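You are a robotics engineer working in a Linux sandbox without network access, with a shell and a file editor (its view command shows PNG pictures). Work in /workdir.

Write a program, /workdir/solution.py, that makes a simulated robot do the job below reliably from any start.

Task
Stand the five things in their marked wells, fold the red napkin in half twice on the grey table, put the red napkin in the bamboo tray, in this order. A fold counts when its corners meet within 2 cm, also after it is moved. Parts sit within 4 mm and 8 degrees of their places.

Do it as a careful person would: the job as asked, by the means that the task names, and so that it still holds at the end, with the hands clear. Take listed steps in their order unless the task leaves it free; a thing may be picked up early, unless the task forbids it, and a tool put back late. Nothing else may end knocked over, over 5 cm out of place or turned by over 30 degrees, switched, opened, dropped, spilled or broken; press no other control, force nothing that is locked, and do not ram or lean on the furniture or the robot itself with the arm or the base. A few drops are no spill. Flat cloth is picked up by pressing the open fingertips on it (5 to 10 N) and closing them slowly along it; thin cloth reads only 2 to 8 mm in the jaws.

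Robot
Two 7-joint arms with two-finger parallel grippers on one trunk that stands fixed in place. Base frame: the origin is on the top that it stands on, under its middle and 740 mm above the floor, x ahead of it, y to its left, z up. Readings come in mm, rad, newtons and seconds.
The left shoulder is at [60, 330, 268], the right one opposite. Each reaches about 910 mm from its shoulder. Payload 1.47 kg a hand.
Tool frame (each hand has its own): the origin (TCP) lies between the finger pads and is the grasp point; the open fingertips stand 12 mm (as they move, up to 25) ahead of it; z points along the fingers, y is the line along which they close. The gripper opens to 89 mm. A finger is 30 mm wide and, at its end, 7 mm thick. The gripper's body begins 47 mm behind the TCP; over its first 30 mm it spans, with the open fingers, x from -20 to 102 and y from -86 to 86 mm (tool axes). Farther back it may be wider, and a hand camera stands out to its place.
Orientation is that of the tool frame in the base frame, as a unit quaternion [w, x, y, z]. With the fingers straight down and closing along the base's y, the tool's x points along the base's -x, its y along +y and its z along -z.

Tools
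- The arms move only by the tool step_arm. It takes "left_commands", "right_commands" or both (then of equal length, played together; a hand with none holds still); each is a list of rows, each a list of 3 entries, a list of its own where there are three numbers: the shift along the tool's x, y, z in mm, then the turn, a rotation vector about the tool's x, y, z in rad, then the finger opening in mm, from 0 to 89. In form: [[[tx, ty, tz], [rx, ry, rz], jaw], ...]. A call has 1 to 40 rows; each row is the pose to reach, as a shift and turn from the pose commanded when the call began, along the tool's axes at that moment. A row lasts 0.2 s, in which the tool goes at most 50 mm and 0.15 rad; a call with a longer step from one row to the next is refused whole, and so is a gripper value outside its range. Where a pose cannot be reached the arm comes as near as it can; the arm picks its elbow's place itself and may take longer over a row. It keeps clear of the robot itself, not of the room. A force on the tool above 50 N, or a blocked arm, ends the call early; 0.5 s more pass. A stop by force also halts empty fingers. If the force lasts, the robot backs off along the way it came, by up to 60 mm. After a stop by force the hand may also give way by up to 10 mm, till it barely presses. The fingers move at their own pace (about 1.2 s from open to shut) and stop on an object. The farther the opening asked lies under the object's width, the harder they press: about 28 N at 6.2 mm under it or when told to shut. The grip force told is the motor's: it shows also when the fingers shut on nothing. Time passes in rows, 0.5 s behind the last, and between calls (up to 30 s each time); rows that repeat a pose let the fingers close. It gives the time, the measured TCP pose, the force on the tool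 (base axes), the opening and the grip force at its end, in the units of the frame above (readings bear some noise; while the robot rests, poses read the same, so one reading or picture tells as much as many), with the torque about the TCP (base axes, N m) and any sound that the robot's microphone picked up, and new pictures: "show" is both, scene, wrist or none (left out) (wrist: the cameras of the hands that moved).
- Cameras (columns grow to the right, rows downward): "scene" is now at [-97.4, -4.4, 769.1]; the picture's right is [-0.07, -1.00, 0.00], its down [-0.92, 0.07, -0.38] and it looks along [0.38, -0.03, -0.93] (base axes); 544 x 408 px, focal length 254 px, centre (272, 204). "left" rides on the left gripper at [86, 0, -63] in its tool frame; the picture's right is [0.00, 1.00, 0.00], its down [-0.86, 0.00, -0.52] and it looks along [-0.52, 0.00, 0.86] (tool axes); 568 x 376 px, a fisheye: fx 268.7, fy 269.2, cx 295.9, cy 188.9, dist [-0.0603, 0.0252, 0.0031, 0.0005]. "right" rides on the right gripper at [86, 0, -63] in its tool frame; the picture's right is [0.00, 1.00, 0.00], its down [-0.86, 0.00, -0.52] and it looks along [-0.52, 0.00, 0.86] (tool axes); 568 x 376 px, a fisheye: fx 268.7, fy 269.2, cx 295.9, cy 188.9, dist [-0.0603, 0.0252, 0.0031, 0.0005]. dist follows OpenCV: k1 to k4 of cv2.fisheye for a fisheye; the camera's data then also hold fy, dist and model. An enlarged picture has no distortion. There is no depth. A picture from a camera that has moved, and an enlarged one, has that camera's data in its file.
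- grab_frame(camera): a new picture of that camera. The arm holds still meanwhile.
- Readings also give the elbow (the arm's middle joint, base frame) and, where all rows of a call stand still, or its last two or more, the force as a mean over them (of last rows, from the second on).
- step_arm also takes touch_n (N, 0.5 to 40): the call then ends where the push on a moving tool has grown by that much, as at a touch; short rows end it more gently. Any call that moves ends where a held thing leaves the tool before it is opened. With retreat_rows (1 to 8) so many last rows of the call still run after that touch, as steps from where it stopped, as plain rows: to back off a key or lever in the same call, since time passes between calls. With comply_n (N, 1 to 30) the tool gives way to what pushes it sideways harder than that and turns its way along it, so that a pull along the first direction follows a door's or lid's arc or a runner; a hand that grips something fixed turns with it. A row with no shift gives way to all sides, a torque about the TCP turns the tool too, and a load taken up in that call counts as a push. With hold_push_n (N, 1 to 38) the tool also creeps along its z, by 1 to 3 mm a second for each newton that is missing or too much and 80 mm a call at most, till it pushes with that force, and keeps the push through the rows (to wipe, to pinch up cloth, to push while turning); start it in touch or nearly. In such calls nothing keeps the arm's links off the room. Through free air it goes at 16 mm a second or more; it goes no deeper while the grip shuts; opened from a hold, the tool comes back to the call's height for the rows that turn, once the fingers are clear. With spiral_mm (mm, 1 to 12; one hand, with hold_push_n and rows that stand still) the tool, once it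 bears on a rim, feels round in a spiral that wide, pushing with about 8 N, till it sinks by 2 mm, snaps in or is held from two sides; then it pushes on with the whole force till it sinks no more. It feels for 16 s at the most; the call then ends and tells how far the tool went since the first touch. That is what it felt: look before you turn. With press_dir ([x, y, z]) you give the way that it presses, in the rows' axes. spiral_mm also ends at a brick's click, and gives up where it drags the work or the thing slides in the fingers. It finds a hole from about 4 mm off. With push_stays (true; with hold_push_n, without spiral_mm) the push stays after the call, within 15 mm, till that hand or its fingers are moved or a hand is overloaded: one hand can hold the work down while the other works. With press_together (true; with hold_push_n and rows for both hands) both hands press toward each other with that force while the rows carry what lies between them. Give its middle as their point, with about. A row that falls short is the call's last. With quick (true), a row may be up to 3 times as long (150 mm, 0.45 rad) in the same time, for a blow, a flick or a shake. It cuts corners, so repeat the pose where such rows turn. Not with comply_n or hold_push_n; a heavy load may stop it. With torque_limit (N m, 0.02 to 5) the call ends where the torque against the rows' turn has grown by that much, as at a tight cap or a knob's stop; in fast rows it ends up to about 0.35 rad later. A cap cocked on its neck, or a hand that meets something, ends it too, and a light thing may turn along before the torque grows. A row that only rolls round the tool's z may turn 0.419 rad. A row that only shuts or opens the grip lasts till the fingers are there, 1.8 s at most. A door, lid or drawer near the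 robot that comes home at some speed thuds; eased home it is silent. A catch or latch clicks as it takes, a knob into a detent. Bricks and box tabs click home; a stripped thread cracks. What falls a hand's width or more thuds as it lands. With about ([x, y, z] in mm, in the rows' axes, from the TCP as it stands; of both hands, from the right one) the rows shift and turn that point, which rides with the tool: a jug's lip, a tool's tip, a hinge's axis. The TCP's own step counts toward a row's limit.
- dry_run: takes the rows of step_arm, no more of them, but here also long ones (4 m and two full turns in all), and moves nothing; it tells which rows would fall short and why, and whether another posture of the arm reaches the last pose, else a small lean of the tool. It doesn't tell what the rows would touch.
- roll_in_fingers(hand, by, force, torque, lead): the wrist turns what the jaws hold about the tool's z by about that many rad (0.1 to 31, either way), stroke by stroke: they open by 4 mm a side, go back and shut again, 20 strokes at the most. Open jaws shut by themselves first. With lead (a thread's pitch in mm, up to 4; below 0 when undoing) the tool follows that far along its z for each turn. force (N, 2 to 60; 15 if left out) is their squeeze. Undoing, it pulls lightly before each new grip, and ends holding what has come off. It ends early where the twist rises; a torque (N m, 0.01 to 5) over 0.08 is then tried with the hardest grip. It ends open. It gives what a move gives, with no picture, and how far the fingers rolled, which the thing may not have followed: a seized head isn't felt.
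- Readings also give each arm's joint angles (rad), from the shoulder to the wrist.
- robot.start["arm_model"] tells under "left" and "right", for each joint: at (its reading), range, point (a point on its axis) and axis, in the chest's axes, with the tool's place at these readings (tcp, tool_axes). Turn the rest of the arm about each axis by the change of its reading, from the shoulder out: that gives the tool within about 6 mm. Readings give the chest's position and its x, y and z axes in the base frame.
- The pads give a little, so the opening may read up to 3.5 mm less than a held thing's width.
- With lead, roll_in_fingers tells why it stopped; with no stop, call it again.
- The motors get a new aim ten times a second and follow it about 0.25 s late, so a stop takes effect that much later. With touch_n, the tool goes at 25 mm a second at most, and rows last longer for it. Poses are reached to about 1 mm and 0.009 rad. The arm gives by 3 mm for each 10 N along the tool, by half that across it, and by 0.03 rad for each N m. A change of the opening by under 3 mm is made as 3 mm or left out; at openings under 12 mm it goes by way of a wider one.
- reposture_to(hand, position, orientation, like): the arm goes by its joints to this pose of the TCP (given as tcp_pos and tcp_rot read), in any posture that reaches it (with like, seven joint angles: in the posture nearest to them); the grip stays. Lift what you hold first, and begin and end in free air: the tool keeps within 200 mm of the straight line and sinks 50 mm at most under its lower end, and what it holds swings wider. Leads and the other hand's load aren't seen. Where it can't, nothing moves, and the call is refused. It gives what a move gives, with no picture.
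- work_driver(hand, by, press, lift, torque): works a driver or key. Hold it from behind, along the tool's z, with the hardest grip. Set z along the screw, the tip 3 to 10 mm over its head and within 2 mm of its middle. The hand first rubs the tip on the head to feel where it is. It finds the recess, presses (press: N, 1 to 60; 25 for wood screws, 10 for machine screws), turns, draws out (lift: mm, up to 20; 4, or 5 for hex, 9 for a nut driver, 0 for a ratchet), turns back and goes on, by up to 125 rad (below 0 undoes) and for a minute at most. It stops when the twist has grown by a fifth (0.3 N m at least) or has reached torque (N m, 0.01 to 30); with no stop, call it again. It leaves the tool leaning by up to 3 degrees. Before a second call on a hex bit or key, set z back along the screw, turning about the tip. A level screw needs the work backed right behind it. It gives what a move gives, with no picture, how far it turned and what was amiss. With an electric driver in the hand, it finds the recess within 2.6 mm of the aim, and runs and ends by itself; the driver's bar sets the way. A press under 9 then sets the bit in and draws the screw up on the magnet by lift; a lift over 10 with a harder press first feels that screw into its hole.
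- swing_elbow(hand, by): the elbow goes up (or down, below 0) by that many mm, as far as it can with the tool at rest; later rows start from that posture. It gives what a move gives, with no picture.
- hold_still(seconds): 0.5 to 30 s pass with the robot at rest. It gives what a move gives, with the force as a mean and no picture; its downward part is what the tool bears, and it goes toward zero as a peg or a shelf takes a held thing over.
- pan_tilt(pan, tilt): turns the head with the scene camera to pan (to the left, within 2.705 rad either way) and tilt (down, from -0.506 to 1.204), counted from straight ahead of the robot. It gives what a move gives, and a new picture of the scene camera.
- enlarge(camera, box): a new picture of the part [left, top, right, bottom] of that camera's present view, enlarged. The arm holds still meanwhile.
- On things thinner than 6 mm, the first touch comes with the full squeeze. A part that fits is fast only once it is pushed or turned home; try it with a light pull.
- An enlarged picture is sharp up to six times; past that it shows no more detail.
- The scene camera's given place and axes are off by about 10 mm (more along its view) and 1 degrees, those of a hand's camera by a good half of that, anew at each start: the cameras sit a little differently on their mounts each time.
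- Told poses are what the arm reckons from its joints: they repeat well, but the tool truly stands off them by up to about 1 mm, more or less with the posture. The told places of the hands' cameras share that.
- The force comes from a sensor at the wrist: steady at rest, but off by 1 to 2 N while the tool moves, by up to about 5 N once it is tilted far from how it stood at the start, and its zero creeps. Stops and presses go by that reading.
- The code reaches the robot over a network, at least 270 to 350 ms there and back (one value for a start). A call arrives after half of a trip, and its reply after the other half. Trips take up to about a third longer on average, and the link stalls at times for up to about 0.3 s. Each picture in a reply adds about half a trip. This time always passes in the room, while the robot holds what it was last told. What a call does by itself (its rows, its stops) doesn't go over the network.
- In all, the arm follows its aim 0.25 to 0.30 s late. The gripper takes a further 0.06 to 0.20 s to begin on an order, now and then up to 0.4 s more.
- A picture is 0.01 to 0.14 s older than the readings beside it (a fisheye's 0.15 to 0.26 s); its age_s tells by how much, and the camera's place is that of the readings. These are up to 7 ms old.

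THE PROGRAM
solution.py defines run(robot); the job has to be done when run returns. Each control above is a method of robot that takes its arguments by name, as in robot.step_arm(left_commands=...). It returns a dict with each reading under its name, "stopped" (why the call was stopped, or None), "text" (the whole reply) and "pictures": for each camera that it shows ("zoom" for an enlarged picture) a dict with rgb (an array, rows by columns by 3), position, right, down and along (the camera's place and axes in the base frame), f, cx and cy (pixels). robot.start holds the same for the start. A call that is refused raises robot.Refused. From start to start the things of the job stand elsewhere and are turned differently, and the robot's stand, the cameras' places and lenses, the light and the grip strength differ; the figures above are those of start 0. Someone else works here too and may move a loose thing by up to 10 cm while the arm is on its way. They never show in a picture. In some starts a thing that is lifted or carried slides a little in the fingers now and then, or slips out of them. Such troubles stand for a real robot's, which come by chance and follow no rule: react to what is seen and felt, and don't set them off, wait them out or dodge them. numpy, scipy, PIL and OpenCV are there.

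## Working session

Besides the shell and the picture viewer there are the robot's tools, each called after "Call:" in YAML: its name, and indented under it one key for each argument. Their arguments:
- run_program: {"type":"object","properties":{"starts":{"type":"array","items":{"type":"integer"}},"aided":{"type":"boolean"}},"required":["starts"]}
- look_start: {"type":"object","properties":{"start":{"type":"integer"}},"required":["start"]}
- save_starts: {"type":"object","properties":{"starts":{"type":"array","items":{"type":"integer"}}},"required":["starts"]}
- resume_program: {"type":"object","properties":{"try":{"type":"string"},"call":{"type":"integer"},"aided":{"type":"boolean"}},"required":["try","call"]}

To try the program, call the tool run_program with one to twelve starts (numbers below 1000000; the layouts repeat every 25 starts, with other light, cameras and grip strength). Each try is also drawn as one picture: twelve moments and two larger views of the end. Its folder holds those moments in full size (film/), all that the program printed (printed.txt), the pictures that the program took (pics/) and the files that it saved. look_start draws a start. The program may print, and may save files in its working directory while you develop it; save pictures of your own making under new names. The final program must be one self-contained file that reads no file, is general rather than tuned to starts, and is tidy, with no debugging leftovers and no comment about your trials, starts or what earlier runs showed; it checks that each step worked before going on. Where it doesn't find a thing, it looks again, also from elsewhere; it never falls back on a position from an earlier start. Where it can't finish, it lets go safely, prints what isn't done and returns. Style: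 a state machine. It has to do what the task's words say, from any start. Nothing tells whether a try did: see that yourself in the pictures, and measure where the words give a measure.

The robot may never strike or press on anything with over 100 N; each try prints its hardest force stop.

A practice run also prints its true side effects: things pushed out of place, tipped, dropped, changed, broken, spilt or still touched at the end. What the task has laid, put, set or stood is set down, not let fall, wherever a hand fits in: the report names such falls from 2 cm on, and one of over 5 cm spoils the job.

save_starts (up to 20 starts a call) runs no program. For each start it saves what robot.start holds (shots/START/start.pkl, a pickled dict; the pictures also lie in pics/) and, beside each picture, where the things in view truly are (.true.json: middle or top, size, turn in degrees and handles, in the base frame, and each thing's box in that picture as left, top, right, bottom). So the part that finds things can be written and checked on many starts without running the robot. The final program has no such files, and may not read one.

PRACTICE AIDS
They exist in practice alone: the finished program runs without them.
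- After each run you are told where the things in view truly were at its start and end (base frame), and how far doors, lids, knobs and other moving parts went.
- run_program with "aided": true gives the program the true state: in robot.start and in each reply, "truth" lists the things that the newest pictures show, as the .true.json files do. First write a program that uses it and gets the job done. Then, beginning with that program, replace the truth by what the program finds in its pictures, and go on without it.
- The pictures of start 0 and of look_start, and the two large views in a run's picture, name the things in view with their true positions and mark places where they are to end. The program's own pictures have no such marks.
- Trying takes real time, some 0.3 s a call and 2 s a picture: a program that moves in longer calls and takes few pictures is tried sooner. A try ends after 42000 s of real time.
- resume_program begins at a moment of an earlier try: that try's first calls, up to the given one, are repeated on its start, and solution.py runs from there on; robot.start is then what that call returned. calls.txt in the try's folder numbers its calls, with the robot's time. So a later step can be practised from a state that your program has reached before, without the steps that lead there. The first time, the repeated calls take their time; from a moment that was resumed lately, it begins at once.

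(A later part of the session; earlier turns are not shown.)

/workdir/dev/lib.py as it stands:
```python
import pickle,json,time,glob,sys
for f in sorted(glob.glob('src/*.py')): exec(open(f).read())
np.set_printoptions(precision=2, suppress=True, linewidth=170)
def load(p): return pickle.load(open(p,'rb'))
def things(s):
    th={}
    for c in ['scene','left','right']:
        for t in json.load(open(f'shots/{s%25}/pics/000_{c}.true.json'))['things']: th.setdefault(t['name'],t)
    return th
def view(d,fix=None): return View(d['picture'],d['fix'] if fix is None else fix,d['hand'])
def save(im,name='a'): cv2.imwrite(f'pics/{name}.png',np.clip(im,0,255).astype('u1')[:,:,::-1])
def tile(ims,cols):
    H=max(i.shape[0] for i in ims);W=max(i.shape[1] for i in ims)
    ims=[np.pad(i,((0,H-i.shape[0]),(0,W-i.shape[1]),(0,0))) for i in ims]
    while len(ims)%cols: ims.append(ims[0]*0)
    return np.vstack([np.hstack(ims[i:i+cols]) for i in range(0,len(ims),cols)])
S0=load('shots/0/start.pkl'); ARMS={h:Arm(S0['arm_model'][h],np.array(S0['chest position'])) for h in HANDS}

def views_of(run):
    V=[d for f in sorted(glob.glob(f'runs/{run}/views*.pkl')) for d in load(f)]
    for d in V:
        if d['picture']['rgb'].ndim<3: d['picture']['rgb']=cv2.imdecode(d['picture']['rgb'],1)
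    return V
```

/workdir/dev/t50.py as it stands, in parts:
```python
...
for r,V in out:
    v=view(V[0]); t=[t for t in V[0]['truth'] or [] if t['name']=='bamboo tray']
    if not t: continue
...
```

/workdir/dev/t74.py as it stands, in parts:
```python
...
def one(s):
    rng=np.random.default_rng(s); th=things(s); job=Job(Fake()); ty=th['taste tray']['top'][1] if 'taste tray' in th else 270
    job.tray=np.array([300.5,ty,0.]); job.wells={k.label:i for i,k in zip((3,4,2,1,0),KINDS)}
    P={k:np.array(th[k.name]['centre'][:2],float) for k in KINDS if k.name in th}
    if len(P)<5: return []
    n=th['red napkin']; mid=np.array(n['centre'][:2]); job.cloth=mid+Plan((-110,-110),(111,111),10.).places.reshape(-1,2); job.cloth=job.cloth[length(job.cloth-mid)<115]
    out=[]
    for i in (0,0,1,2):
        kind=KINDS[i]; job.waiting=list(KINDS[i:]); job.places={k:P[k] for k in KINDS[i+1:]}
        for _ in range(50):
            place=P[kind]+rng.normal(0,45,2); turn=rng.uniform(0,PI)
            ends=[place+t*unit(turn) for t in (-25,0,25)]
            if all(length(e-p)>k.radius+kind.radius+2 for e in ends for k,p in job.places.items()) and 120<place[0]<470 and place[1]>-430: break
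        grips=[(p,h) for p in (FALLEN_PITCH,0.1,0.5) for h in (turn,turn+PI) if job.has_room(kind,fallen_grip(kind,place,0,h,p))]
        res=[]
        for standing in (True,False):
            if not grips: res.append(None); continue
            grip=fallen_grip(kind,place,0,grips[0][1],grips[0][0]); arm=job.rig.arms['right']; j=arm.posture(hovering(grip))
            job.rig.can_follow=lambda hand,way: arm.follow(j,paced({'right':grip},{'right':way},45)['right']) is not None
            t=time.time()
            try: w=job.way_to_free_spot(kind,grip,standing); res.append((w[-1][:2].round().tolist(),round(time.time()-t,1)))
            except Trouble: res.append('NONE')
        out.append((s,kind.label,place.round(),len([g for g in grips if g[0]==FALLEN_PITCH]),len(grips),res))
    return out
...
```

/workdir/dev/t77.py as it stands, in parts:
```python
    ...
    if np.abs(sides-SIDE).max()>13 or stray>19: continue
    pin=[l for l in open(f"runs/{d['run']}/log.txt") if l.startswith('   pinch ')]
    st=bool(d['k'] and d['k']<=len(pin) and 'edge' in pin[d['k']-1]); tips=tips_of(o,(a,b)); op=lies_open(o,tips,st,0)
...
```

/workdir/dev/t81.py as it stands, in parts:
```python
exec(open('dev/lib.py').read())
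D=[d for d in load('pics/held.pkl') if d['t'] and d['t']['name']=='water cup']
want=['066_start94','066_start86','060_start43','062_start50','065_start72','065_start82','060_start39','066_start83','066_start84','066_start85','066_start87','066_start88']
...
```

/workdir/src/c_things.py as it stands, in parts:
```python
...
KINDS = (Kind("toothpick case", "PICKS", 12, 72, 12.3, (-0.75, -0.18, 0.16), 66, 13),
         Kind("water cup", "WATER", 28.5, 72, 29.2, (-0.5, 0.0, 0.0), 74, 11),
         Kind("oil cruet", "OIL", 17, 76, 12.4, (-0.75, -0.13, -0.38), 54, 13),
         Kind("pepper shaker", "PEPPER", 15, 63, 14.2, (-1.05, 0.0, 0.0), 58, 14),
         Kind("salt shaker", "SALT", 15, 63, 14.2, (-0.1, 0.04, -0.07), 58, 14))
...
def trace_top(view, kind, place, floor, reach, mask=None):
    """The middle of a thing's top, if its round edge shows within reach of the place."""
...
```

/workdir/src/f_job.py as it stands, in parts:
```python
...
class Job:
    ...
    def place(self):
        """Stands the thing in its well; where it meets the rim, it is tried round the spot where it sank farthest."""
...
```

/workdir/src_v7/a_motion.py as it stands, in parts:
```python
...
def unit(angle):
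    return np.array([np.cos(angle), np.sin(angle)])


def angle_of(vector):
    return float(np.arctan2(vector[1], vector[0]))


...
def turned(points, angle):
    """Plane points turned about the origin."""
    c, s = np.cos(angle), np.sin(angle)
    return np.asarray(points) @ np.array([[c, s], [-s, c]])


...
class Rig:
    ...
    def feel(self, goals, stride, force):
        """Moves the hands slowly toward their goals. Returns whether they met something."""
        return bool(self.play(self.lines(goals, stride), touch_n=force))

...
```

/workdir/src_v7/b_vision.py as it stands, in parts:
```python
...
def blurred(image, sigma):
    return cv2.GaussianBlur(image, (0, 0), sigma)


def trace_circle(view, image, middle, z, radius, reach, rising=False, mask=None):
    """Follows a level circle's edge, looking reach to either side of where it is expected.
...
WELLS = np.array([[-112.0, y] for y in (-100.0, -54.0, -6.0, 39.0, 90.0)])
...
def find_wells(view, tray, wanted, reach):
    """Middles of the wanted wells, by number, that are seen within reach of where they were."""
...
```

View /workdir/pics/a.png

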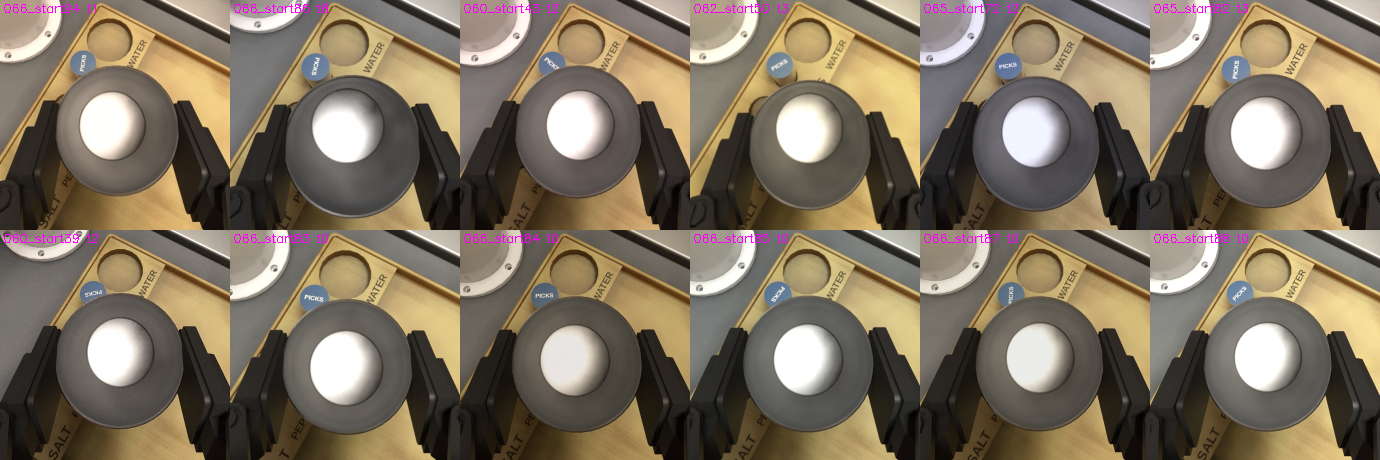

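```bash
cd /workdir && cat > dev/t82.py <<'E'
exec(open('dev/lib.py').read())
import re
D=[d for d in load('pics/held.pkl') if d['t']]
def ty_of(d): 
    s=int(d['run'].split('start')[1])%25; return things(s).get('taste tray',things(s).get('bamboo tray'))
R=[]
for d in D:
    if d['t']['name']!='water cup': continue
    k=KINDS[1]; v=view(d); p,ax,g=d['hand']; h=angle_of(ax[:,0]); ones=np.ones(v.rgb.shape[:2],np.float32)
    ty=round((p[1]-265+270-20)/50)*50+20
    tray=np.array([300.,ty,0.]); well=find_wells(v,tray,[4],8).get(4)
    guess=p[:2]+k.reach*unit(h); top=trace_top(v,k,guess,95,6.0,ones)
    if top is None or well is None: print('none',d['run']); continue
    sh=60*blurred(np.log(v.rgb+10),0.6)
    _,rt,_=trace_circle(v,sh,top,167,k.top,3.0,mask=ones)
    kb=replace(k,top=26.5,height=2.0); b=trace_top(v,kb,guess,95,14.0,ones)
    if b is None: print('nob',d['run']); continue
    _,rb,shb=trace_circle(v,sh,b,97,26.5,3.0,mask=ones)
    true=np.array([187.6,ty+89.4])-d['t']['centre'][:2]
    L=open(f"runs/{d['run']}/log.txt").read(); i=L.index('top WATER 95'); seg=L[i:L.index('STATE',i)]
    F=[eval(x) for x in re.findall(r'feel True \[\((\[.*?\], [\d.-]+),',seg)]
    R.append((*(well-top-true),*(well-b-true),rt,rb,shb,d['t']['tilt'],len(F)))
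    print(d['run'],'top',turned(well-top-true,-h),'bottom',turned(well-b-true,-h),'b-t',turned(b-top,-h),np.array(R[-1][4:]))
A=np.array(R); G=A[A[:,7]<2]; print(G.mean(0),G.std(0))
E
python3 dev/t82.py
```

```text
060_start36 top [-0.87  0.06] bottom [-0.25 -0.04] b-t [-0.62  0.09] [29.8  25.83  0.92  0.    3.  ]
060_start37 top [-0.05  0.16] bottom [0.3  0.49] b-t [-0.35 -0.34] [29.22 25.48  0.93  0.    1.  ]
060_start38 top [ 0.17 -0.43] bottom [ 0.28 -0.39] b-t [-0.11 -0.04] [28.98 25.42  0.9   0.    1.  ]
060_start39 top [-1.14  0.19] bottom [-2.91  0.79] b-t [ 1.77 -0.6 ] [29.69 25.78  0.89  2.    1.  ]
060_start40 top [-1.17  0.31] bottom [-0.98  0.34] b-t [-0.2  -0.04] [29.45 25.61  0.94  0.    3.  ]
060_start41 top [0.54 0.26] bottom [0.67 0.68] b-t [-0.13 -0.42] [29.64 25.73  0.93  0.    1.  ]
060_start42 top [0.54 1.58] bottom [0.52 1.41] b-t [0.02 0.17] [29.35 25.58  0.93  0.    2.  ]
060_start43 top [1.53 1.18] bottom [-0.5   1.44] b-t [ 2.04 -0.26] [29.41 25.66  0.92  2.    1.  ]
060_start44 top [-0.6  -0.35] bottom [-0.35  0.18] b-t [-0.24 -0.52] [29.28 25.21  0.82  0.    1.  ]
060_start45 top [-0.02  0.46] bottom [0.23 0.68] b-t [-0.24 -0.22] [29.51 25.61  0.93  0.    1.  ]
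060_start46 top [0.71 1.51] bottom [0.73 2.03] b-t [-0.02 -0.52] [29.19 25.51  0.92  0.    7.  ]
062_start47 top [0.89 1.18] bottom [0.52 0.86] b-t [0.37 0.33] [29.77 25.8   0.89  0.    2.  ]
062_start48 top [0.36 3.01] bottom [0.64 2.68] b-t [-0.28  0.34] [29.71 25.72  0.83  0.    1.  ]
062_start49 top [-0.29 -0.11] bottom [-0.    0.25] b-t [-0.28 -0.35] [29.73 25.77  0.92  0.    1.  ]
062_start50 top [3.56 2.13] bottom [-0.74  1.74] b-t [4.3  0.39] [29.43 25.34  0.9   3.    8.  ]
062_start51 top [0.93 0.28] bottom [0.36 0.91] b-t [ 0.57 -0.63] [29.62 25.72  0.89  1.    3.  ]
062_start52 top [ 0.5  -0.45] bottom [0.34 0.13] b-t [ 0.16 -0.59] [29.29 25.56  0.92  0.    3.  ]
062_start53 top [ 0.22 -0.11] bottom [ 0.45 -0.27] b-t [-0.23  0.17] [29.32 25.54  0.86  0.    3.  ]
062_start54 top [0.55 0.05] bottom [0.41 0.65] b-t [ 0.14 -0.6 ] [29.16 25.53  0.96  0.    1.  ]
062_start55 top [0.22 0.69] bottom [0.01 0.85] b-t [ 0.2  -0.16] [29.43 25.57  0.82  0.    1.  ]
062_start56 top [-0.73  0.13] bottom [-0.19 -0.01] b-t [-0.54  0.14] [29.43 25.64  0.94  0.    1.  ]
062_start58 top [ 0.79 -0.62] bottom [ 0.99 -0.52] b-t [-0.19 -0.1 ] [29.32 25.56  0.96  0.    1.  ]
064_start59 top [-0.33  0.21] bottom [0.12 0.59] b-t [-0.45 -0.38] [29.53 25.67  0.92  0.    1.  ]
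064_start60 top [-0.22 -0.1 ] bottom [-0.05  0.2 ] b-t [-0.16 -0.31] [29.41 25.6   0.96  0.    1.  ]
064_start61 top [0.72 1.15] bottom [0.73 1.44] b-t [-0.  -0.3] [29.28 25.55  0.94  0.    1.  ]
064_start62 top [0.29 0.78] bottom [0.18 1.33] b-t [ 0.11 -0.55] [29.29 25.56  0.88  0.    1.  ]
064_start63 top [-0.15 -0.21] bottom [0.37 0.63] b-t [-0.51 -0.83] [29.49 25.67  0.93  0.    1.  ]
064_start64 top [0.93 0.41] bottom [0.83 0.52] b-t [ 0.1  -0.11] [29.55 25.71  0.92  0.    1.  ]
064_start65 top [0.43 0.04] bottom [0.27 0.33] b-t [ 0.16 -0.3 ] [29.51 25.68  0.9   0.    1.  ]
064_start66 top [0.09 0.3 ] bottom [0.64 0.15] b-t [-0.55  0.14] [29.33 25.57  0.92  0.    3.  ]
064_start67 top [ 0.52 -0.28] bottom [0.64 0.32] b-t [-0.12 -0.59] [29.35 25.57  0.92  0.    1.  ]
064_start68 top [-0.42 -0.91] bottom [ 0.08 -0.35] b-t [-0.5  -0.56] [29.31 25.56  0.94  0.    1.  ]
064_start69 top [0.38 0.97] bottom [0.65 1.02] b-t [-0.27 -0.05] [29.28 25.54  0.92  0.    1.  ]
064_start70 top [-0.01  0.19] bottom [0.17 0.2 ] b-t [-0.18 -0.02] [29.52 25.65  0.93  0.    1.  ]
065_start71 top [0.01 0.69] bottom [0.39 0.61] b-t [-0.39  0.08] [29.26 25.54  0.94  0.    3.  ]
065_start72 top [ 1.14 -0.39] bottom [-0.95  0.32] b-t [ 2.1  -0.71] [29.43 25.69  0.88  2.    1.  ]
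065_start73 top [-0.38 -0.77] bottom [ 0.26 -0.38] b-t [-0.65 -0.39] [29.58 25.65  0.92  0.    1.  ]
065_start74 top [-0.13  0.54] bottom [0.1  1.17] b-t [-0.23 -0.63] [29.51 25.67  0.9   0.    3.  ]
065_start75 top [-0.09  0.74] bottom [0.05 0.62] b-t [-0.14  0.12] [29.2  25.49  0.9   0.    1.  ]
065_start76 top [-0.9   0.25] bottom [-0.44  0.85] b-t [-0.46 -0.6 ] [29.45 25.61  0.94  0.    1.  ]
065_start77 top [0.27 0.11] bottom [ 0.41 -0.31] b-t [-0.14  0.42] [29.47 25.65  0.92  0.    1.  ]
065_start78 top [-3.46  0.88] bottom [-4.04  1.74] b-t [ 0.57 -0.86] [29.52 25.7   0.89  1.    1.  ]
065_start79 top [-1.72  0.57] bottom [-1.62  0.59] b-t [-0.1  -0.02] [29.5  25.68  0.94  0.    1.  ]
065_start80 top [0.4  1.31] bottom [0.26 1.1 ] b-t [0.14 0.21] [29.19 25.51  0.89  0.    1.  ]
065_start81 top [-0.59 -1.02] bottom [-0.26 -0.49] b-t [-0.33 -0.52] [29.5  25.68  0.93  0.    1.  ]
065_start82 top [1.54 0.82] bottom [-1.41  0.95] b-t [ 2.95 -0.13] [29.37 25.66  0.88  3.    2.  ]
066_start83 top [-0.23 -0.47] bottom [ 0.14 -0.06] b-t [-0.37 -0.42] [29.28 25.58  0.96  0.    1.  ]
066_start84 top [0.95 0.17] bottom [0.73 0.39] b-t [ 0.22 -0.22] [29.26 25.53  0.96  0.    1.  ]
066_start85 top [-0.04 -0.44] bottom [0.18 0.16] b-t [-0.22 -0.6 ] [29.33 25.58  0.93  0.    1.  ]
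066_start86 top [6.15 2.98] bottom [-4.2  2.1] b-t [10.35  0.88] [30.22 26.18  0.88  8.    1.  ]
066_start87 top [-0.5   0.36] bottom [-0.22  0.71] b-t [-0.28 -0.35] [29.48 25.64  0.93  0.    1.  ]
066_start88 top [0.85 0.31] bottom [0.99 0.65] b-t [-0.14 -0.34] [29.17 25.51  0.92  0.    1.  ]
066_start90 top [ 0.25 -0.17] bottom [ 0.38 -0.01] b-t [-0.13 -0.16] [29.41 25.58  0.88  0.    1.  ]
066_start91 top [-0.17  0.03] bottom [0.25 0.74] b-t [-0.42 -0.71] [29.54 25.65  0.9   0.    1.  ]
066_start92 top [0.11 0.64] bottom [0.11 0.96] b-t [-0.   -0.32] [29.48 25.64  0.93  0.    1.  ]
066_start93 top [ 0.06 -0.46] bottom [ 0.22 -0.47] b-t [-0.15  0.01] [29.68 25.79  0.88  0.    1.  ]
066_start94 top [-0.46  2.6 ] bottom [1.02 2.72] b-t [-1.48 -0.12] [29.57 25.72  0.97  1.   11.  ]
[-0.26 -0.17 -0.57 -0.13 29.42 25.61  0.92  0.06  1.67] [0.79 0.73 0.72 0.75 0.17 0.1  0.03 0.24 1.7 ]
```

```bash
cd /workdir && cat > dev/t83.py <<'E'
exec(open('dev/lib.py').read())
import re
D=[d for d in load('pics/held.pkl') if d['t']]
NUM={'toothpick case':3,'water cup':4,'oil cruet':2,'pepper shaker':1,'salt shaker':0}
for k in KINDS:
  R=[];N=[]
  for d in D:
    if d['t']['name']!=k.name: continue
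    v=view(d); p,ax,g=d['hand']; h=angle_of(ax[:,0]); ones=np.ones(v.rgb.shape[:2],np.float32); n=NUM[k.name]
    ty=round((p[1]+(2.3*k.top+30+k.reach)*np.sin(h)-WELLS[n,1]-20)/50)*50+20
    tray=np.array([300.,ty,0.]); well=find_wells(v,tray,[n],8).get(n)
    guess=p[:2]+k.reach*unit(h); top=trace_top(v,k,guess,95,6.0,ones)
    if top is None or well is None: print('none',d['run'],top,well); continue
    sh=60*blurred(np.log(v.rgb+10),0.6)
    _,rt,_=trace_circle(v,sh,top,95+k.height,k.top,3.0,mask=ones)
    true=np.array([187.7,ty+WELLS[n,1]-0.5])-d['t']['centre'][:2]
    dist=v.place[2]-95-k.height
    slide=dist*(k.top/rt-1); ts=95+k.height/2-d['t']['centre'][2]+(p[2]-95-k.grip)
    R.append((*turned(top-guess,-h),*turned(well-top-true,-h),slide,ts,d['t']['tilt'],rt,dist)); N.append(d['run'])
  A=np.array(R); G=A[(A[:,6]<2)&(np.abs(A[:,5])<3)]; print(k.name,len(A),'mean',G.mean(0),'\n   std',G.std(0))
  for j in (0,1):
    c=np.polyfit(G[:,j],G[:,2+j],1); print('   fit',c,'res',(G[:,2+j]-np.polyval(c,G[:,j])).std().round(2),'max',np.abs(G[:,2+j]).max().round(1),np.abs(G[:,2+j]-np.polyval(c,G[:,j])).max().round(1))
  for n,a in zip(N,A):
    if abs(a[4]-G[:,4].mean())>2.5 or abs(a[5])>2.5: print('      ',n,a)
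E
python3 dev/t83.py
```

```text
toothpick case 60 mean [ -0.67  -0.98   0.04  -0.07  -0.08  -0.02   0.12  12.31 101.91] 
   std [0.46 0.57 0.88 0.66 0.84 0.75 0.33 0.1  7.01]
   fit [-0.41 -0.24] res 0.86 max 3.7 3.8
   fit [-0.69 -0.75] res 0.52 max 1.8 1.3
       060_start35 [ -0.76  -0.98   0.41  -0.08   3.26   2.5    0.    11.92 103.09]
       065_start78 [  1.35  -1.16  -1.08  -0.04   4.8   19.2    0.    11.79 110.99]
       065_start79 [ -0.35  -0.94  -0.49   0.78  17.47  16.9    1.    10.69 116.28]
       066_start89 [  0.39  -3.2   -0.67   2.4    1.63  17.1    1.    12.11 104.59]
water cup 57 mean [ -0.84  -1.14  -0.05   0.45  -0.8   -0.05   0.06  29.42 109.18] 
   std [0.61 0.45 0.75 0.77 0.62 0.53 0.24 0.17 6.82]
   fit [0.23 0.14] res 0.73 max 3.5 3.0
   fit [-1.09 -0.78] res 0.59 max 3.1 1.8
       066_start86 [ -5.8   -3.25   6.11   3.12  -3.86  -5.8    8.    30.22 114.56]
oil cruet 55 mean [-0.55 -0.9  -0.1   0.06  0.01 -0.03  0.06 12.4  85.45] 
   std [0.48 0.52 1.01 0.74 0.72 0.53 0.23 0.1  6.87]
   fit [-0.61 -0.43] res 0.97 max 3.8 3.8
   fit [-0.94 -0.78] res 0.55 max 3.0 1.6
       066_start83 [-1.9  -1.06  0.91 -0.38  5.36  4.3   2.   11.75 96.41]
pepper shaker 57 mean [ -0.81  -0.94  -0.05   0.05   5.71   0.03   0.13  13.46 102.73] 
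   std [0.64 0.51 1.05 0.76 2.19 0.58 0.34 0.27 7.1 ]
   fit [-0.38 -0.36] res 1.02 max 3.5 3.9
   fit [-1.09 -0.97] res 0.52 max 2.7 1.6
       060_start36 [ -0.33  -0.77  -2.19   0.28   0.02   0.4    0.    14.2  101.49]
       060_start41 [-2.18 -1.    1.68 -0.02  2.56  1.5   2.   13.84 99.58]
       060_start42 [ -3.61  -1.48   2.24   2.1   11.04   3.2    2.    12.86 105.63]
       062_start51 [-1.72 -1.2   2.04 -0.91  8.86  2.5   1.   13.   95.93]
       064_start60 [  0.39  -0.63  -1.12  -0.57   1.08  -0.2    0.    14.07 112.88]
       064_start61 [ -2.03  -1.38   1.74   0.87   8.46   0.5    2.    13.19 110.64]
       064_start63 [ -1.65  -0.72  -0.23  -1.14  -0.07  -0.2    0.    14.21 100.14]
       064_start67 [-1.21  0.11 -0.26 -0.59 -0.18 -0.2   0.   14.23 81.92]
       065_start73 [-0.83 -0.69  0.33  0.31  0.35  0.4   0.   14.15 91.73]
       065_start76 [ -0.1   -0.47  -1.6   -0.76   1.23   0.9    0.    14.03 102.15]
       065_start81 [-0.36 -0.52 -0.91 -1.03  1.07 -0.1   0.   14.04 93.09]
salt shaker 54 mean [  0.57  -0.9   -0.89   0.07  -1.03  -0.07   0.13  14.35 103.03] 
   std [0.85 0.47 0.95 0.91 1.94 0.53 0.34 0.29 6.21]
   fit [-0.13 -0.82] res 0.95 max 3.3 2.4
   fit [-1.1  -0.93] res 0.75 max 3.7 3.4
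       064_start59 [-0.19 -1.45 -0.45 -0.04 -6.51  0.    1.   15.21 97.67]
       064_start67 [-1.27 -0.31  0.08 -0.75  4.85  5.1   3.   13.4  81.54]
       065_start71 [  0.89  -0.63  -0.15   0.61  -4.95   0.3    0.    14.94 100.57]
       065_start73 [ 0.03 -0.66 -0.31  0.24 -5.4   0.7   0.   15.09 91.92]
       065_start75 [ 4.73 -0.96 -0.06  0.18 -6.43  0.    0.   15.18 99.66]
       065_start81 [-0.41 -1.12 -0.45 -0.51  4.04  5.5   3.   13.61 93.59]
       066_start84 [ -1.42  -0.69   0.75  -0.06  -5.52  -0.6    0.    15.01 101.89]
       066_start93 [  0.15  -0.64  -0.    -0.29  -7.07   1.1    0.    15.21 106.28]
```

```bash
cd /workdir && for r in 065_start78 065_start79; do echo == $r; sed -n 1,45p runs/$r/log.txt | cut -c1-150 | awk '/top WATER/{exit} {print}'; done; cat > dev/t84.py <<'E'
exec(open('dev/lib.py').read())
D=[d for d in load('pics/held.pkl') if d['t']]
want=[('065_start78',0),('065_start79',0),('066_start89',0),('066_start83',0),('066_start83',2),('066_start84',2),('066_start84',3),('060_start42',3),('064_start63',3),('066_start93',4),('064_start67',4),('066_start85',4)]
ims=[]
for w,k in want:
    d=[d for d in D if d['run']==w and d['t']['name']==KINDS[k].name][0]; im=np.ascontiguousarray(d['picture']['rgb']).astype('u1'); im=cv2.resize(im,(230,int(im.shape[0]*230/im.shape[1])),interpolation=cv2.INTER_AREA)
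    cv2.putText(im,f"{w} z{d['t']['foot_top_z'][0]}",(3,12),0,0.4,(255,0,255),1); ims.append(im)
save(tile(ims,6))
E
python3 dev/t84.py
```

```text
== 065_start78
STATE locate_tray 0.0 call 0
STATE measure_wells 6.2 call 4
STATE survey_things 25.3 call 13
STATE pick 42.9 call 22
   top PICKS 0.0 [7.58 2.96]
STATE carry 55.2 call 29
STATE place 60.8 call 30
   top PICKS 95.0 [1.7  0.55]
   feel True [([194.3, 346.4, 90.1], 23.1, [-0.1, 0.1, 0.1])]
   feel True [([196.1, 346.6, 90.1], 23.1, [0.1, 0.0, -0.2])]
   feel True [([195.3, 347.5, 89.8], 22.8, [0.1, -0.2, -0.3])]
   feel True [([192.9, 348.0, 89.9], 22.9, [-0.1, 0.1, 0.0])]
   feel True [([191.8, 346.5, 90.2], 23.2, [0.0, 0.0, 0.1])]
   feel True [([192.7, 344.2, 90.0], 23.0, [-0.2, 0.0, 0.3])]
   feel True [([196.0, 344.6, 90.0], 23.0, [-0.4, 0.1, -0.1])]
   feel True [([197.9, 346.0, 89.7], 22.7, [-0.3, 0.0, 0.3])]
   feel True [([197.4, 348.5, 90.1], 23.1, [-0.2, 0.0, 0.2])]
   feel True [([195.6, 350.1, 90.0], 23.0, [0.0, -0.2, 0.4])]
   feel True [([192.5, 350.4, 90.3], 23.3, [0.4, 0.0, 0.3])]
   feel True [([190.6, 348.5, 90.0], 23.0, [0.1, -0.4, 0.5])]
   feel True [([190.2, 346.7, 90.0], 23.0, [0.0, -0.2, 0.3])]
   feel True [([191.7, 343.4, 89.7], 22.7, [-0.1, -0.3, 0.0])]
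   feel True [([192.3, 342.3, 89.8], 22.8, [0.1, -0.1, 0.1])]
   feel True [([195.7, 341.9, 89.6], 22.6, [-0.1, -0.4, 0.3])]
   feel True [([197.4, 343.5, 89.9], 22.9, [-0.4, -0.4, 0.6])]
Trouble: the toothpick case does not go into its well
STATE recover 135.2 call 84
   feel True [([174.4, -186.2, 84.8], 26.8, [-0.1, -0.7, 0.7])]
STATE locate_tray 148.4 call 91
STATE measure_wells 152.2 call 94
STATE survey_things 170.3 call 103
STATE pick 200.9 call 121
   top PICKS 0.0 [2.36 5.78]
STATE carry 217.8 call 127
STATE place 223.4 call 128
   top PICKS 95.0 [ 1.54 -0.35]
   feel True [([196.6, 342.8, 73.3], 6.3, [-0.1, -0.5, 0.5])]
STATE check_seat 236.0 call 135
   top PICKS 5.0 [0.17 0.35]
STATE survey_things 238.4 call 138
STATE pick 254.7 call 147
== 065_start79
STATE locate_tray 0.0 call 0
STATE measure_wells 9.6 call 4
STATE survey_things 27.3 call 13
STATE pick 42.7 call 22
   top PICKS 0.0 [-2.34 -2.32]
STATE carry 55.2 call 29
STATE place 61.1 call 30
   top PICKS 95.0 [0.91 0.01]
   feel True [([193.2, 297.9, 88.2], 21.2, [0.3, -0.1, 0.4])]
   feel True [([195.8, 297.7, 87.7], 20.7, [0.3, 0.1, 0.4])]
   feel True [([194.5, 299.4, 87.9], 20.9, [0.5, -0.1, 0.0])]
   feel True [([192.1, 299.4, 88.1], 21.1, [0.5, -0.1, 0.3])]
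   feel True [([192.4, 297.2, 87.8], 20.8, [0.6, -0.2, 0.6])]
   feel True [([192.1, 296.0, 87.5], 20.5, [0.2, -0.1, 0.4])]
   feel True [([194.1, 296.1, 87.5], 20.5, [0.3, 0.0, 0.4])]
   feel True [([197.9, 297.3, 87.5], 20.5, [0.3, -0.4, 0.0])]
   feel True [([197.3, 299.9, 87.7], 20.7, [0.5, -0.4, -0.2])]
   feel True [([195.2, 301.7, 87.7], 20.7, [0.3, -0.7, 0.4])]
   feel True [([192.0, 301.7, 88.0], 21.0, [0.7, -0.4, 0.4])]
   feel True [([189.5, 300.2, 87.8], 20.8, [0.8, 0.2, 0.4])]
   feel True [([190.0, 297.4, 87.7], 20.7, [0.6, 0.1, 0.7])]
   feel True [([190.5, 295.2, 87.4], 20.4, [0.7, -0.2, 0.3])]
   feel True [([192.1, 293.9, 87.2], 20.2, [0.6, 0.0, 0.3])]
   feel True [([195.5, 293.3, 87.1], 20.1, [0.1, 0.0, 0.1])]
   feel True [([195.5, 294.7, 87.0], 20.0, [-0.2, -0.2, 0.3])]
Trouble: the toothpick case does not go into its well
STATE recover 137.0 call 84
   feel True [([468.8, -405.7, 86.4], 28.4, [0.1, -0.6, 0.5])]
STATE locate_tray 150.9 call 91
STATE measure_wells 155.9 call 94
STATE survey_things 173.1 call 103
STATE pick 202.1 call 121
   top PICKS 0.0 [-1.99  0.37]
STATE carry 219.1 call 127
STATE place 224.9 call 128
   top PICKS 95.0 [ 1.33 -0.45]
   feel True [([194.5, 295.8, 72.9], 5.9, [0.6, 0.1, 0.4])]
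STATE check_seat 236.8 call 135
   top PICKS 5.0 [-0.72  0.35]
STATE survey_things 239.2 call 138
STATE pick 255.8 call 147
```

View /workdir/pics/a.png

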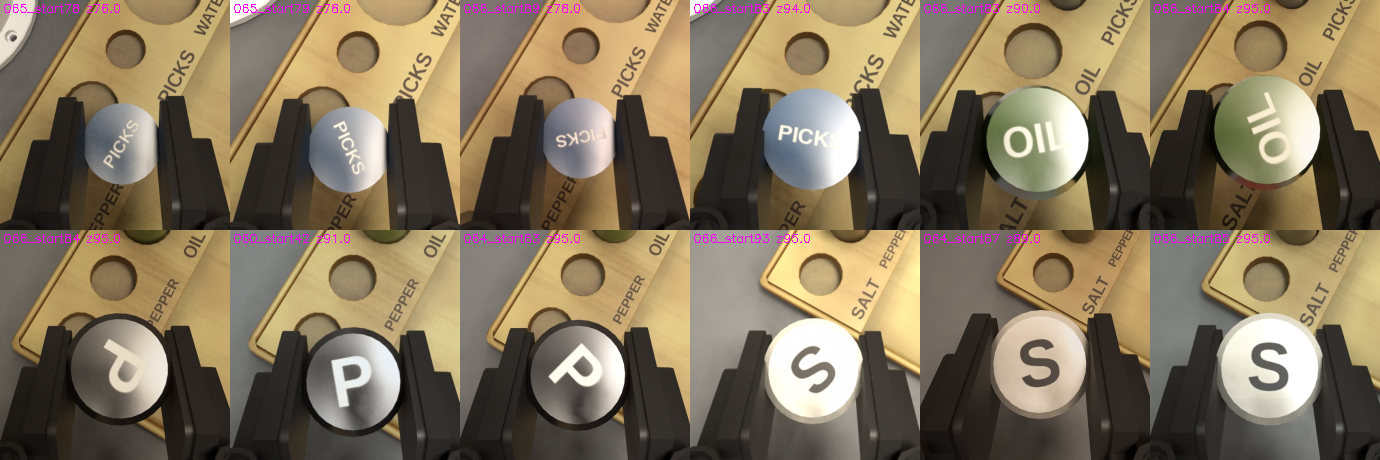

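```bash
cd /workdir && cat > dev/t85.py <<'E'
import glob,re,numpy as np,collections
C=collections.defaultdict(list)
for f in sorted(glob.glob('runs/06*/log.txt')):
    L=open(f).read()
    for m in re.finditer(r'top (\w+) 95.0 (.*)\n((?:   feel.*\n)*)(\w+ \w+)?',L):
        F=[eval(x) for x in re.findall(r'feel \w+ \[\((\[.*?\], [\d.-]+),',m[3])]
        if not F: continue
        C[m[1]].append((F,m[4],f[5:16]))
for k,R in C.items():
    first=[F[0][1]-4 for F,_,_ in R]; print(k,len(R),'first seated',sum(x<8 for x in first), 'seated lacking',np.percentile([F[-1][1]-4 for F,n,_ in R if n=='STATE check_seat'],[0,10,50,90,100]).round(1))
    for F,n,r in R:
        if len(F)>1: print('    ',r,[round(x[1]-4) for x in F],(np.array(F[-1][0])-F[0][0])[:2].round(1),n if n!='STATE check_seat' else '')
E
python3 dev/t85.py; cat runs/06*/calls.log | grep "^      >" | sed -E 's/[-0-9.]+/N/g' | cut -c1-150 | sort | uniq -c | sort -rn | head -30
```

```text
PICKS 59 first seated 55 seated lacking [-1.5 -0.6 -0.2  0.7  3.5]
     060_start42 [14, 0] [0.8 0.5] 
     065_start78 [19, 19, 19, 19, 19, 19, 19, 19, 19, 19, 19, 19, 19, 19, 19, 19, 19] [ 3.1 -2.9] None
     065_start79 [17, 17, 17, 17, 17, 16, 16, 16, 17, 17, 17, 17, 17, 16, 16, 16, 16] [ 2.3 -3.2] None
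     066_start86 [14, 0] [ 1.4 -0.3] 
OIL 55 first seated 48 seated lacking [-2.2 -0.5  0.1  1.   4.9]
     062_start47 [14, 1] [ 2.5 -0.4] 
     062_start48 [14, 0] [ 1.2 -0.2] 
     062_start50 [14, 13, 15, 15, 15, 15, 1] [-0.2 -1.8] 
     064_start61 [15, 15, 15, 15, 15, 15, 1] [ 1.7 -1.2] 
     064_start62 [15, 2] [ 1.2 -0.5] 
     065_start79 [12, 0] [ 1.2 -0.3] 
     066_start83 [18, 18, 18, 18, 18, 5] [-0.2 -1.2] 
PEPPER 57 first seated 47 seated lacking [-0.6 -0.4  0.1  0.9  3.8]
     060_start41 [14, 14, 15, 15, 16, 15, 2] [ 1.1 -1.1] 
     060_start42 [17, 17, 17, 18, 17, 17, 4] [-0.1 -1.6] 
     060_start43 [12, 0] [ 0.5 -0.2] 
     062_start48 [14, 0] [ 1.3 -0.7] 
     062_start51 [16, 16, 17, 17, 17, 17, 3] [-0.7 -1.9] 
     064_start61 [14, 1] [ 2.1 -0.4] 
     064_start69 [13, 13, 14, 14, 15, 1] [-1.3 -1.4] 
     065_start79 [14, 2] [ 1.7 -0.5] 
     066_start86 [13, 0] [ 2.9 -0.7] 
     066_start94 [13, 0] [1.  0.6] 
SALT 55 first seated 50 seated lacking [-0.7 -0.4  0.   0.7  5.8]
     062_start48 [12, 14, 0] [1.4 2. ] 
     062_start56 [12, 14, 0] [0.3 1.5] 
     064_start67 [18, 18, 19, 19, 19, 6] [-0.7 -1.1] 
     065_start81 [18, 17, 19, 19, 19, 19, 6] [ 0.4 -1.4] 
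     066_start85 [13, 0] [0.7 0.4] 
WATER 57 first seated 41 seated lacking [-2.1 -0.5  0.   1.1  7.9]
     060_start36 [10, 9, 0] [1.3 1.8] 
     060_start40 [10, 10, 1] [1.3 1.6] 
     060_start42 [10, 0] [ 0.3 -0.8] 
     060_start46 [14, 10, 10, 14, 14, 14, 14] [ 1.2 -2.6] None
     062_start47 [14, 0] [ 2.4 -1.2] 
     062_start50 [13, 12, 12, 12, 12, 12, 12, 11, -2] [5.1 0.2] 
     062_start51 [12, 11, 0] [ 1.5 -0.5] 
     062_start52 [10, 10, 0] [ 0.7 -0.1] 
     062_start53 [10, 10, 0] [1.3 0.1] 
     062_start54 [10, 0] [ 0.7 -0.4] 
     064_start65 [9, 0] [-0.5  1.3] 
     064_start66 [10, 10, 0] [1.2 1.5] 
     065_start71 [11, 10, 1] [1.2 0.7] 
     065_start74 [10, 10, 0] [ 1.  -0.3] 
     065_start82 [13, 0] [ 2.6 -0.7] 
     066_start94 [12, 12, 11, 11, 9, 11, 9, 9, 9, 8, 7] [0.  4.8] 
    577       > stopped in row N (right hand): the force on the tool changed by as much as was asked; the commanded pose now lies on the row's line, as far al
    118       > stopped in row N (left hand): the force on the tool changed by as much as was asked; the commanded pose now lies on the row's line, as far alo
     55       > right hand out of reach, approached as far as the arm can: row N (row N: the arm would meet the other arm; short by N mm and N rad)
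     49       > right hand would fall short: row N (row N: joint N at its end (N is at the shoulder); short by N mm and N rad; another posture of the arm reac
     39       > left hand would fall short: row N, N, N (row N: the arm would meet the other arm; short by N mm and N rad; another posture of the arm reaches 
     24       > left hand would fall short: row N, N (row N: the arm would meet the other arm; short by N mm and N rad; another posture of the arm reaches the
     17       > left hand out of reach, approached as far as the arm can: row N (row N: the arm would meet the other arm; short by N mm and N rad)
     16       > stopped in row N (right hand): the held thing left the tool; the commanded pose is now the measured one
     13       > left hand would fall short: row N (row N: the arm would meet the other arm; short by N mm and N rad; another posture of the arm reaches the la
      8       > right hand would fall short: row N (row N: the arm would meet the robot's body; short by N mm and N rad; another posture of the arm reaches th
      5       > left hand would fall short: row N (row N: the arm would meet the robot's body; short by N mm and N rad; no clear posture reaches the last pose
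      3       > right hand would fall short: row N, N (row N: the arm would meet the robot's body; short by N mm and N rad; another posture of the arm reaches
      2       > right hand would fall short: row N, N, N (row N: the arm would meet the other arm; short by N mm and N rad; another posture of the arm reaches
      2       > left hand would fall short: row N, N, N, N, N, N (row N: the arm would meet the other arm; short by N mm and N rad; another posture of the arm
      2       > left hand would fall short: row N (row N: the arm would meet the robot's body; short by N mm and N rad; another posture of the arm reaches the
      2       > heard: thud
      1       > right hand would fall short: row N, N, N, N, N, N, N, N (row N: the arm would meet the robot's body; short by N mm and N rad; another posture 
      1       > left hand would fall short: row N (row N: joint N at its end (N is at the shoulder); short by N mm and N rad; another posture of the arm reach
```

```bash
cd /workdir; ls; wc -l src/*; cat build.py
```

```text
build.py
dev
pics
runs
shots
solution.py
src
src_v1
src_v2
src_v3
src_v4
src_v5
src_v6
src_v7
start0
tab.py
   421 src/a_motion.py
   228 src/b_vision.py
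   220 src/c_things.py
   227 src/d_cloth.py
   402 src/e_hands.py
   647 src/f_job.py
  2145 total
"""build.py [dev tail files...]: concatenates src/*.py (and dev tails) into solution.py"""
import sys,glob
text=''.join(open(f).read() for f in sorted(glob.glob('src/*.py')))
for f in sys.argv[1:]: text+='\n\n'+open(f).read()
open('solution.py','w').write(text); compile(text,'solution.py','exec'); print(len(text.split('\n')),'lines')
```

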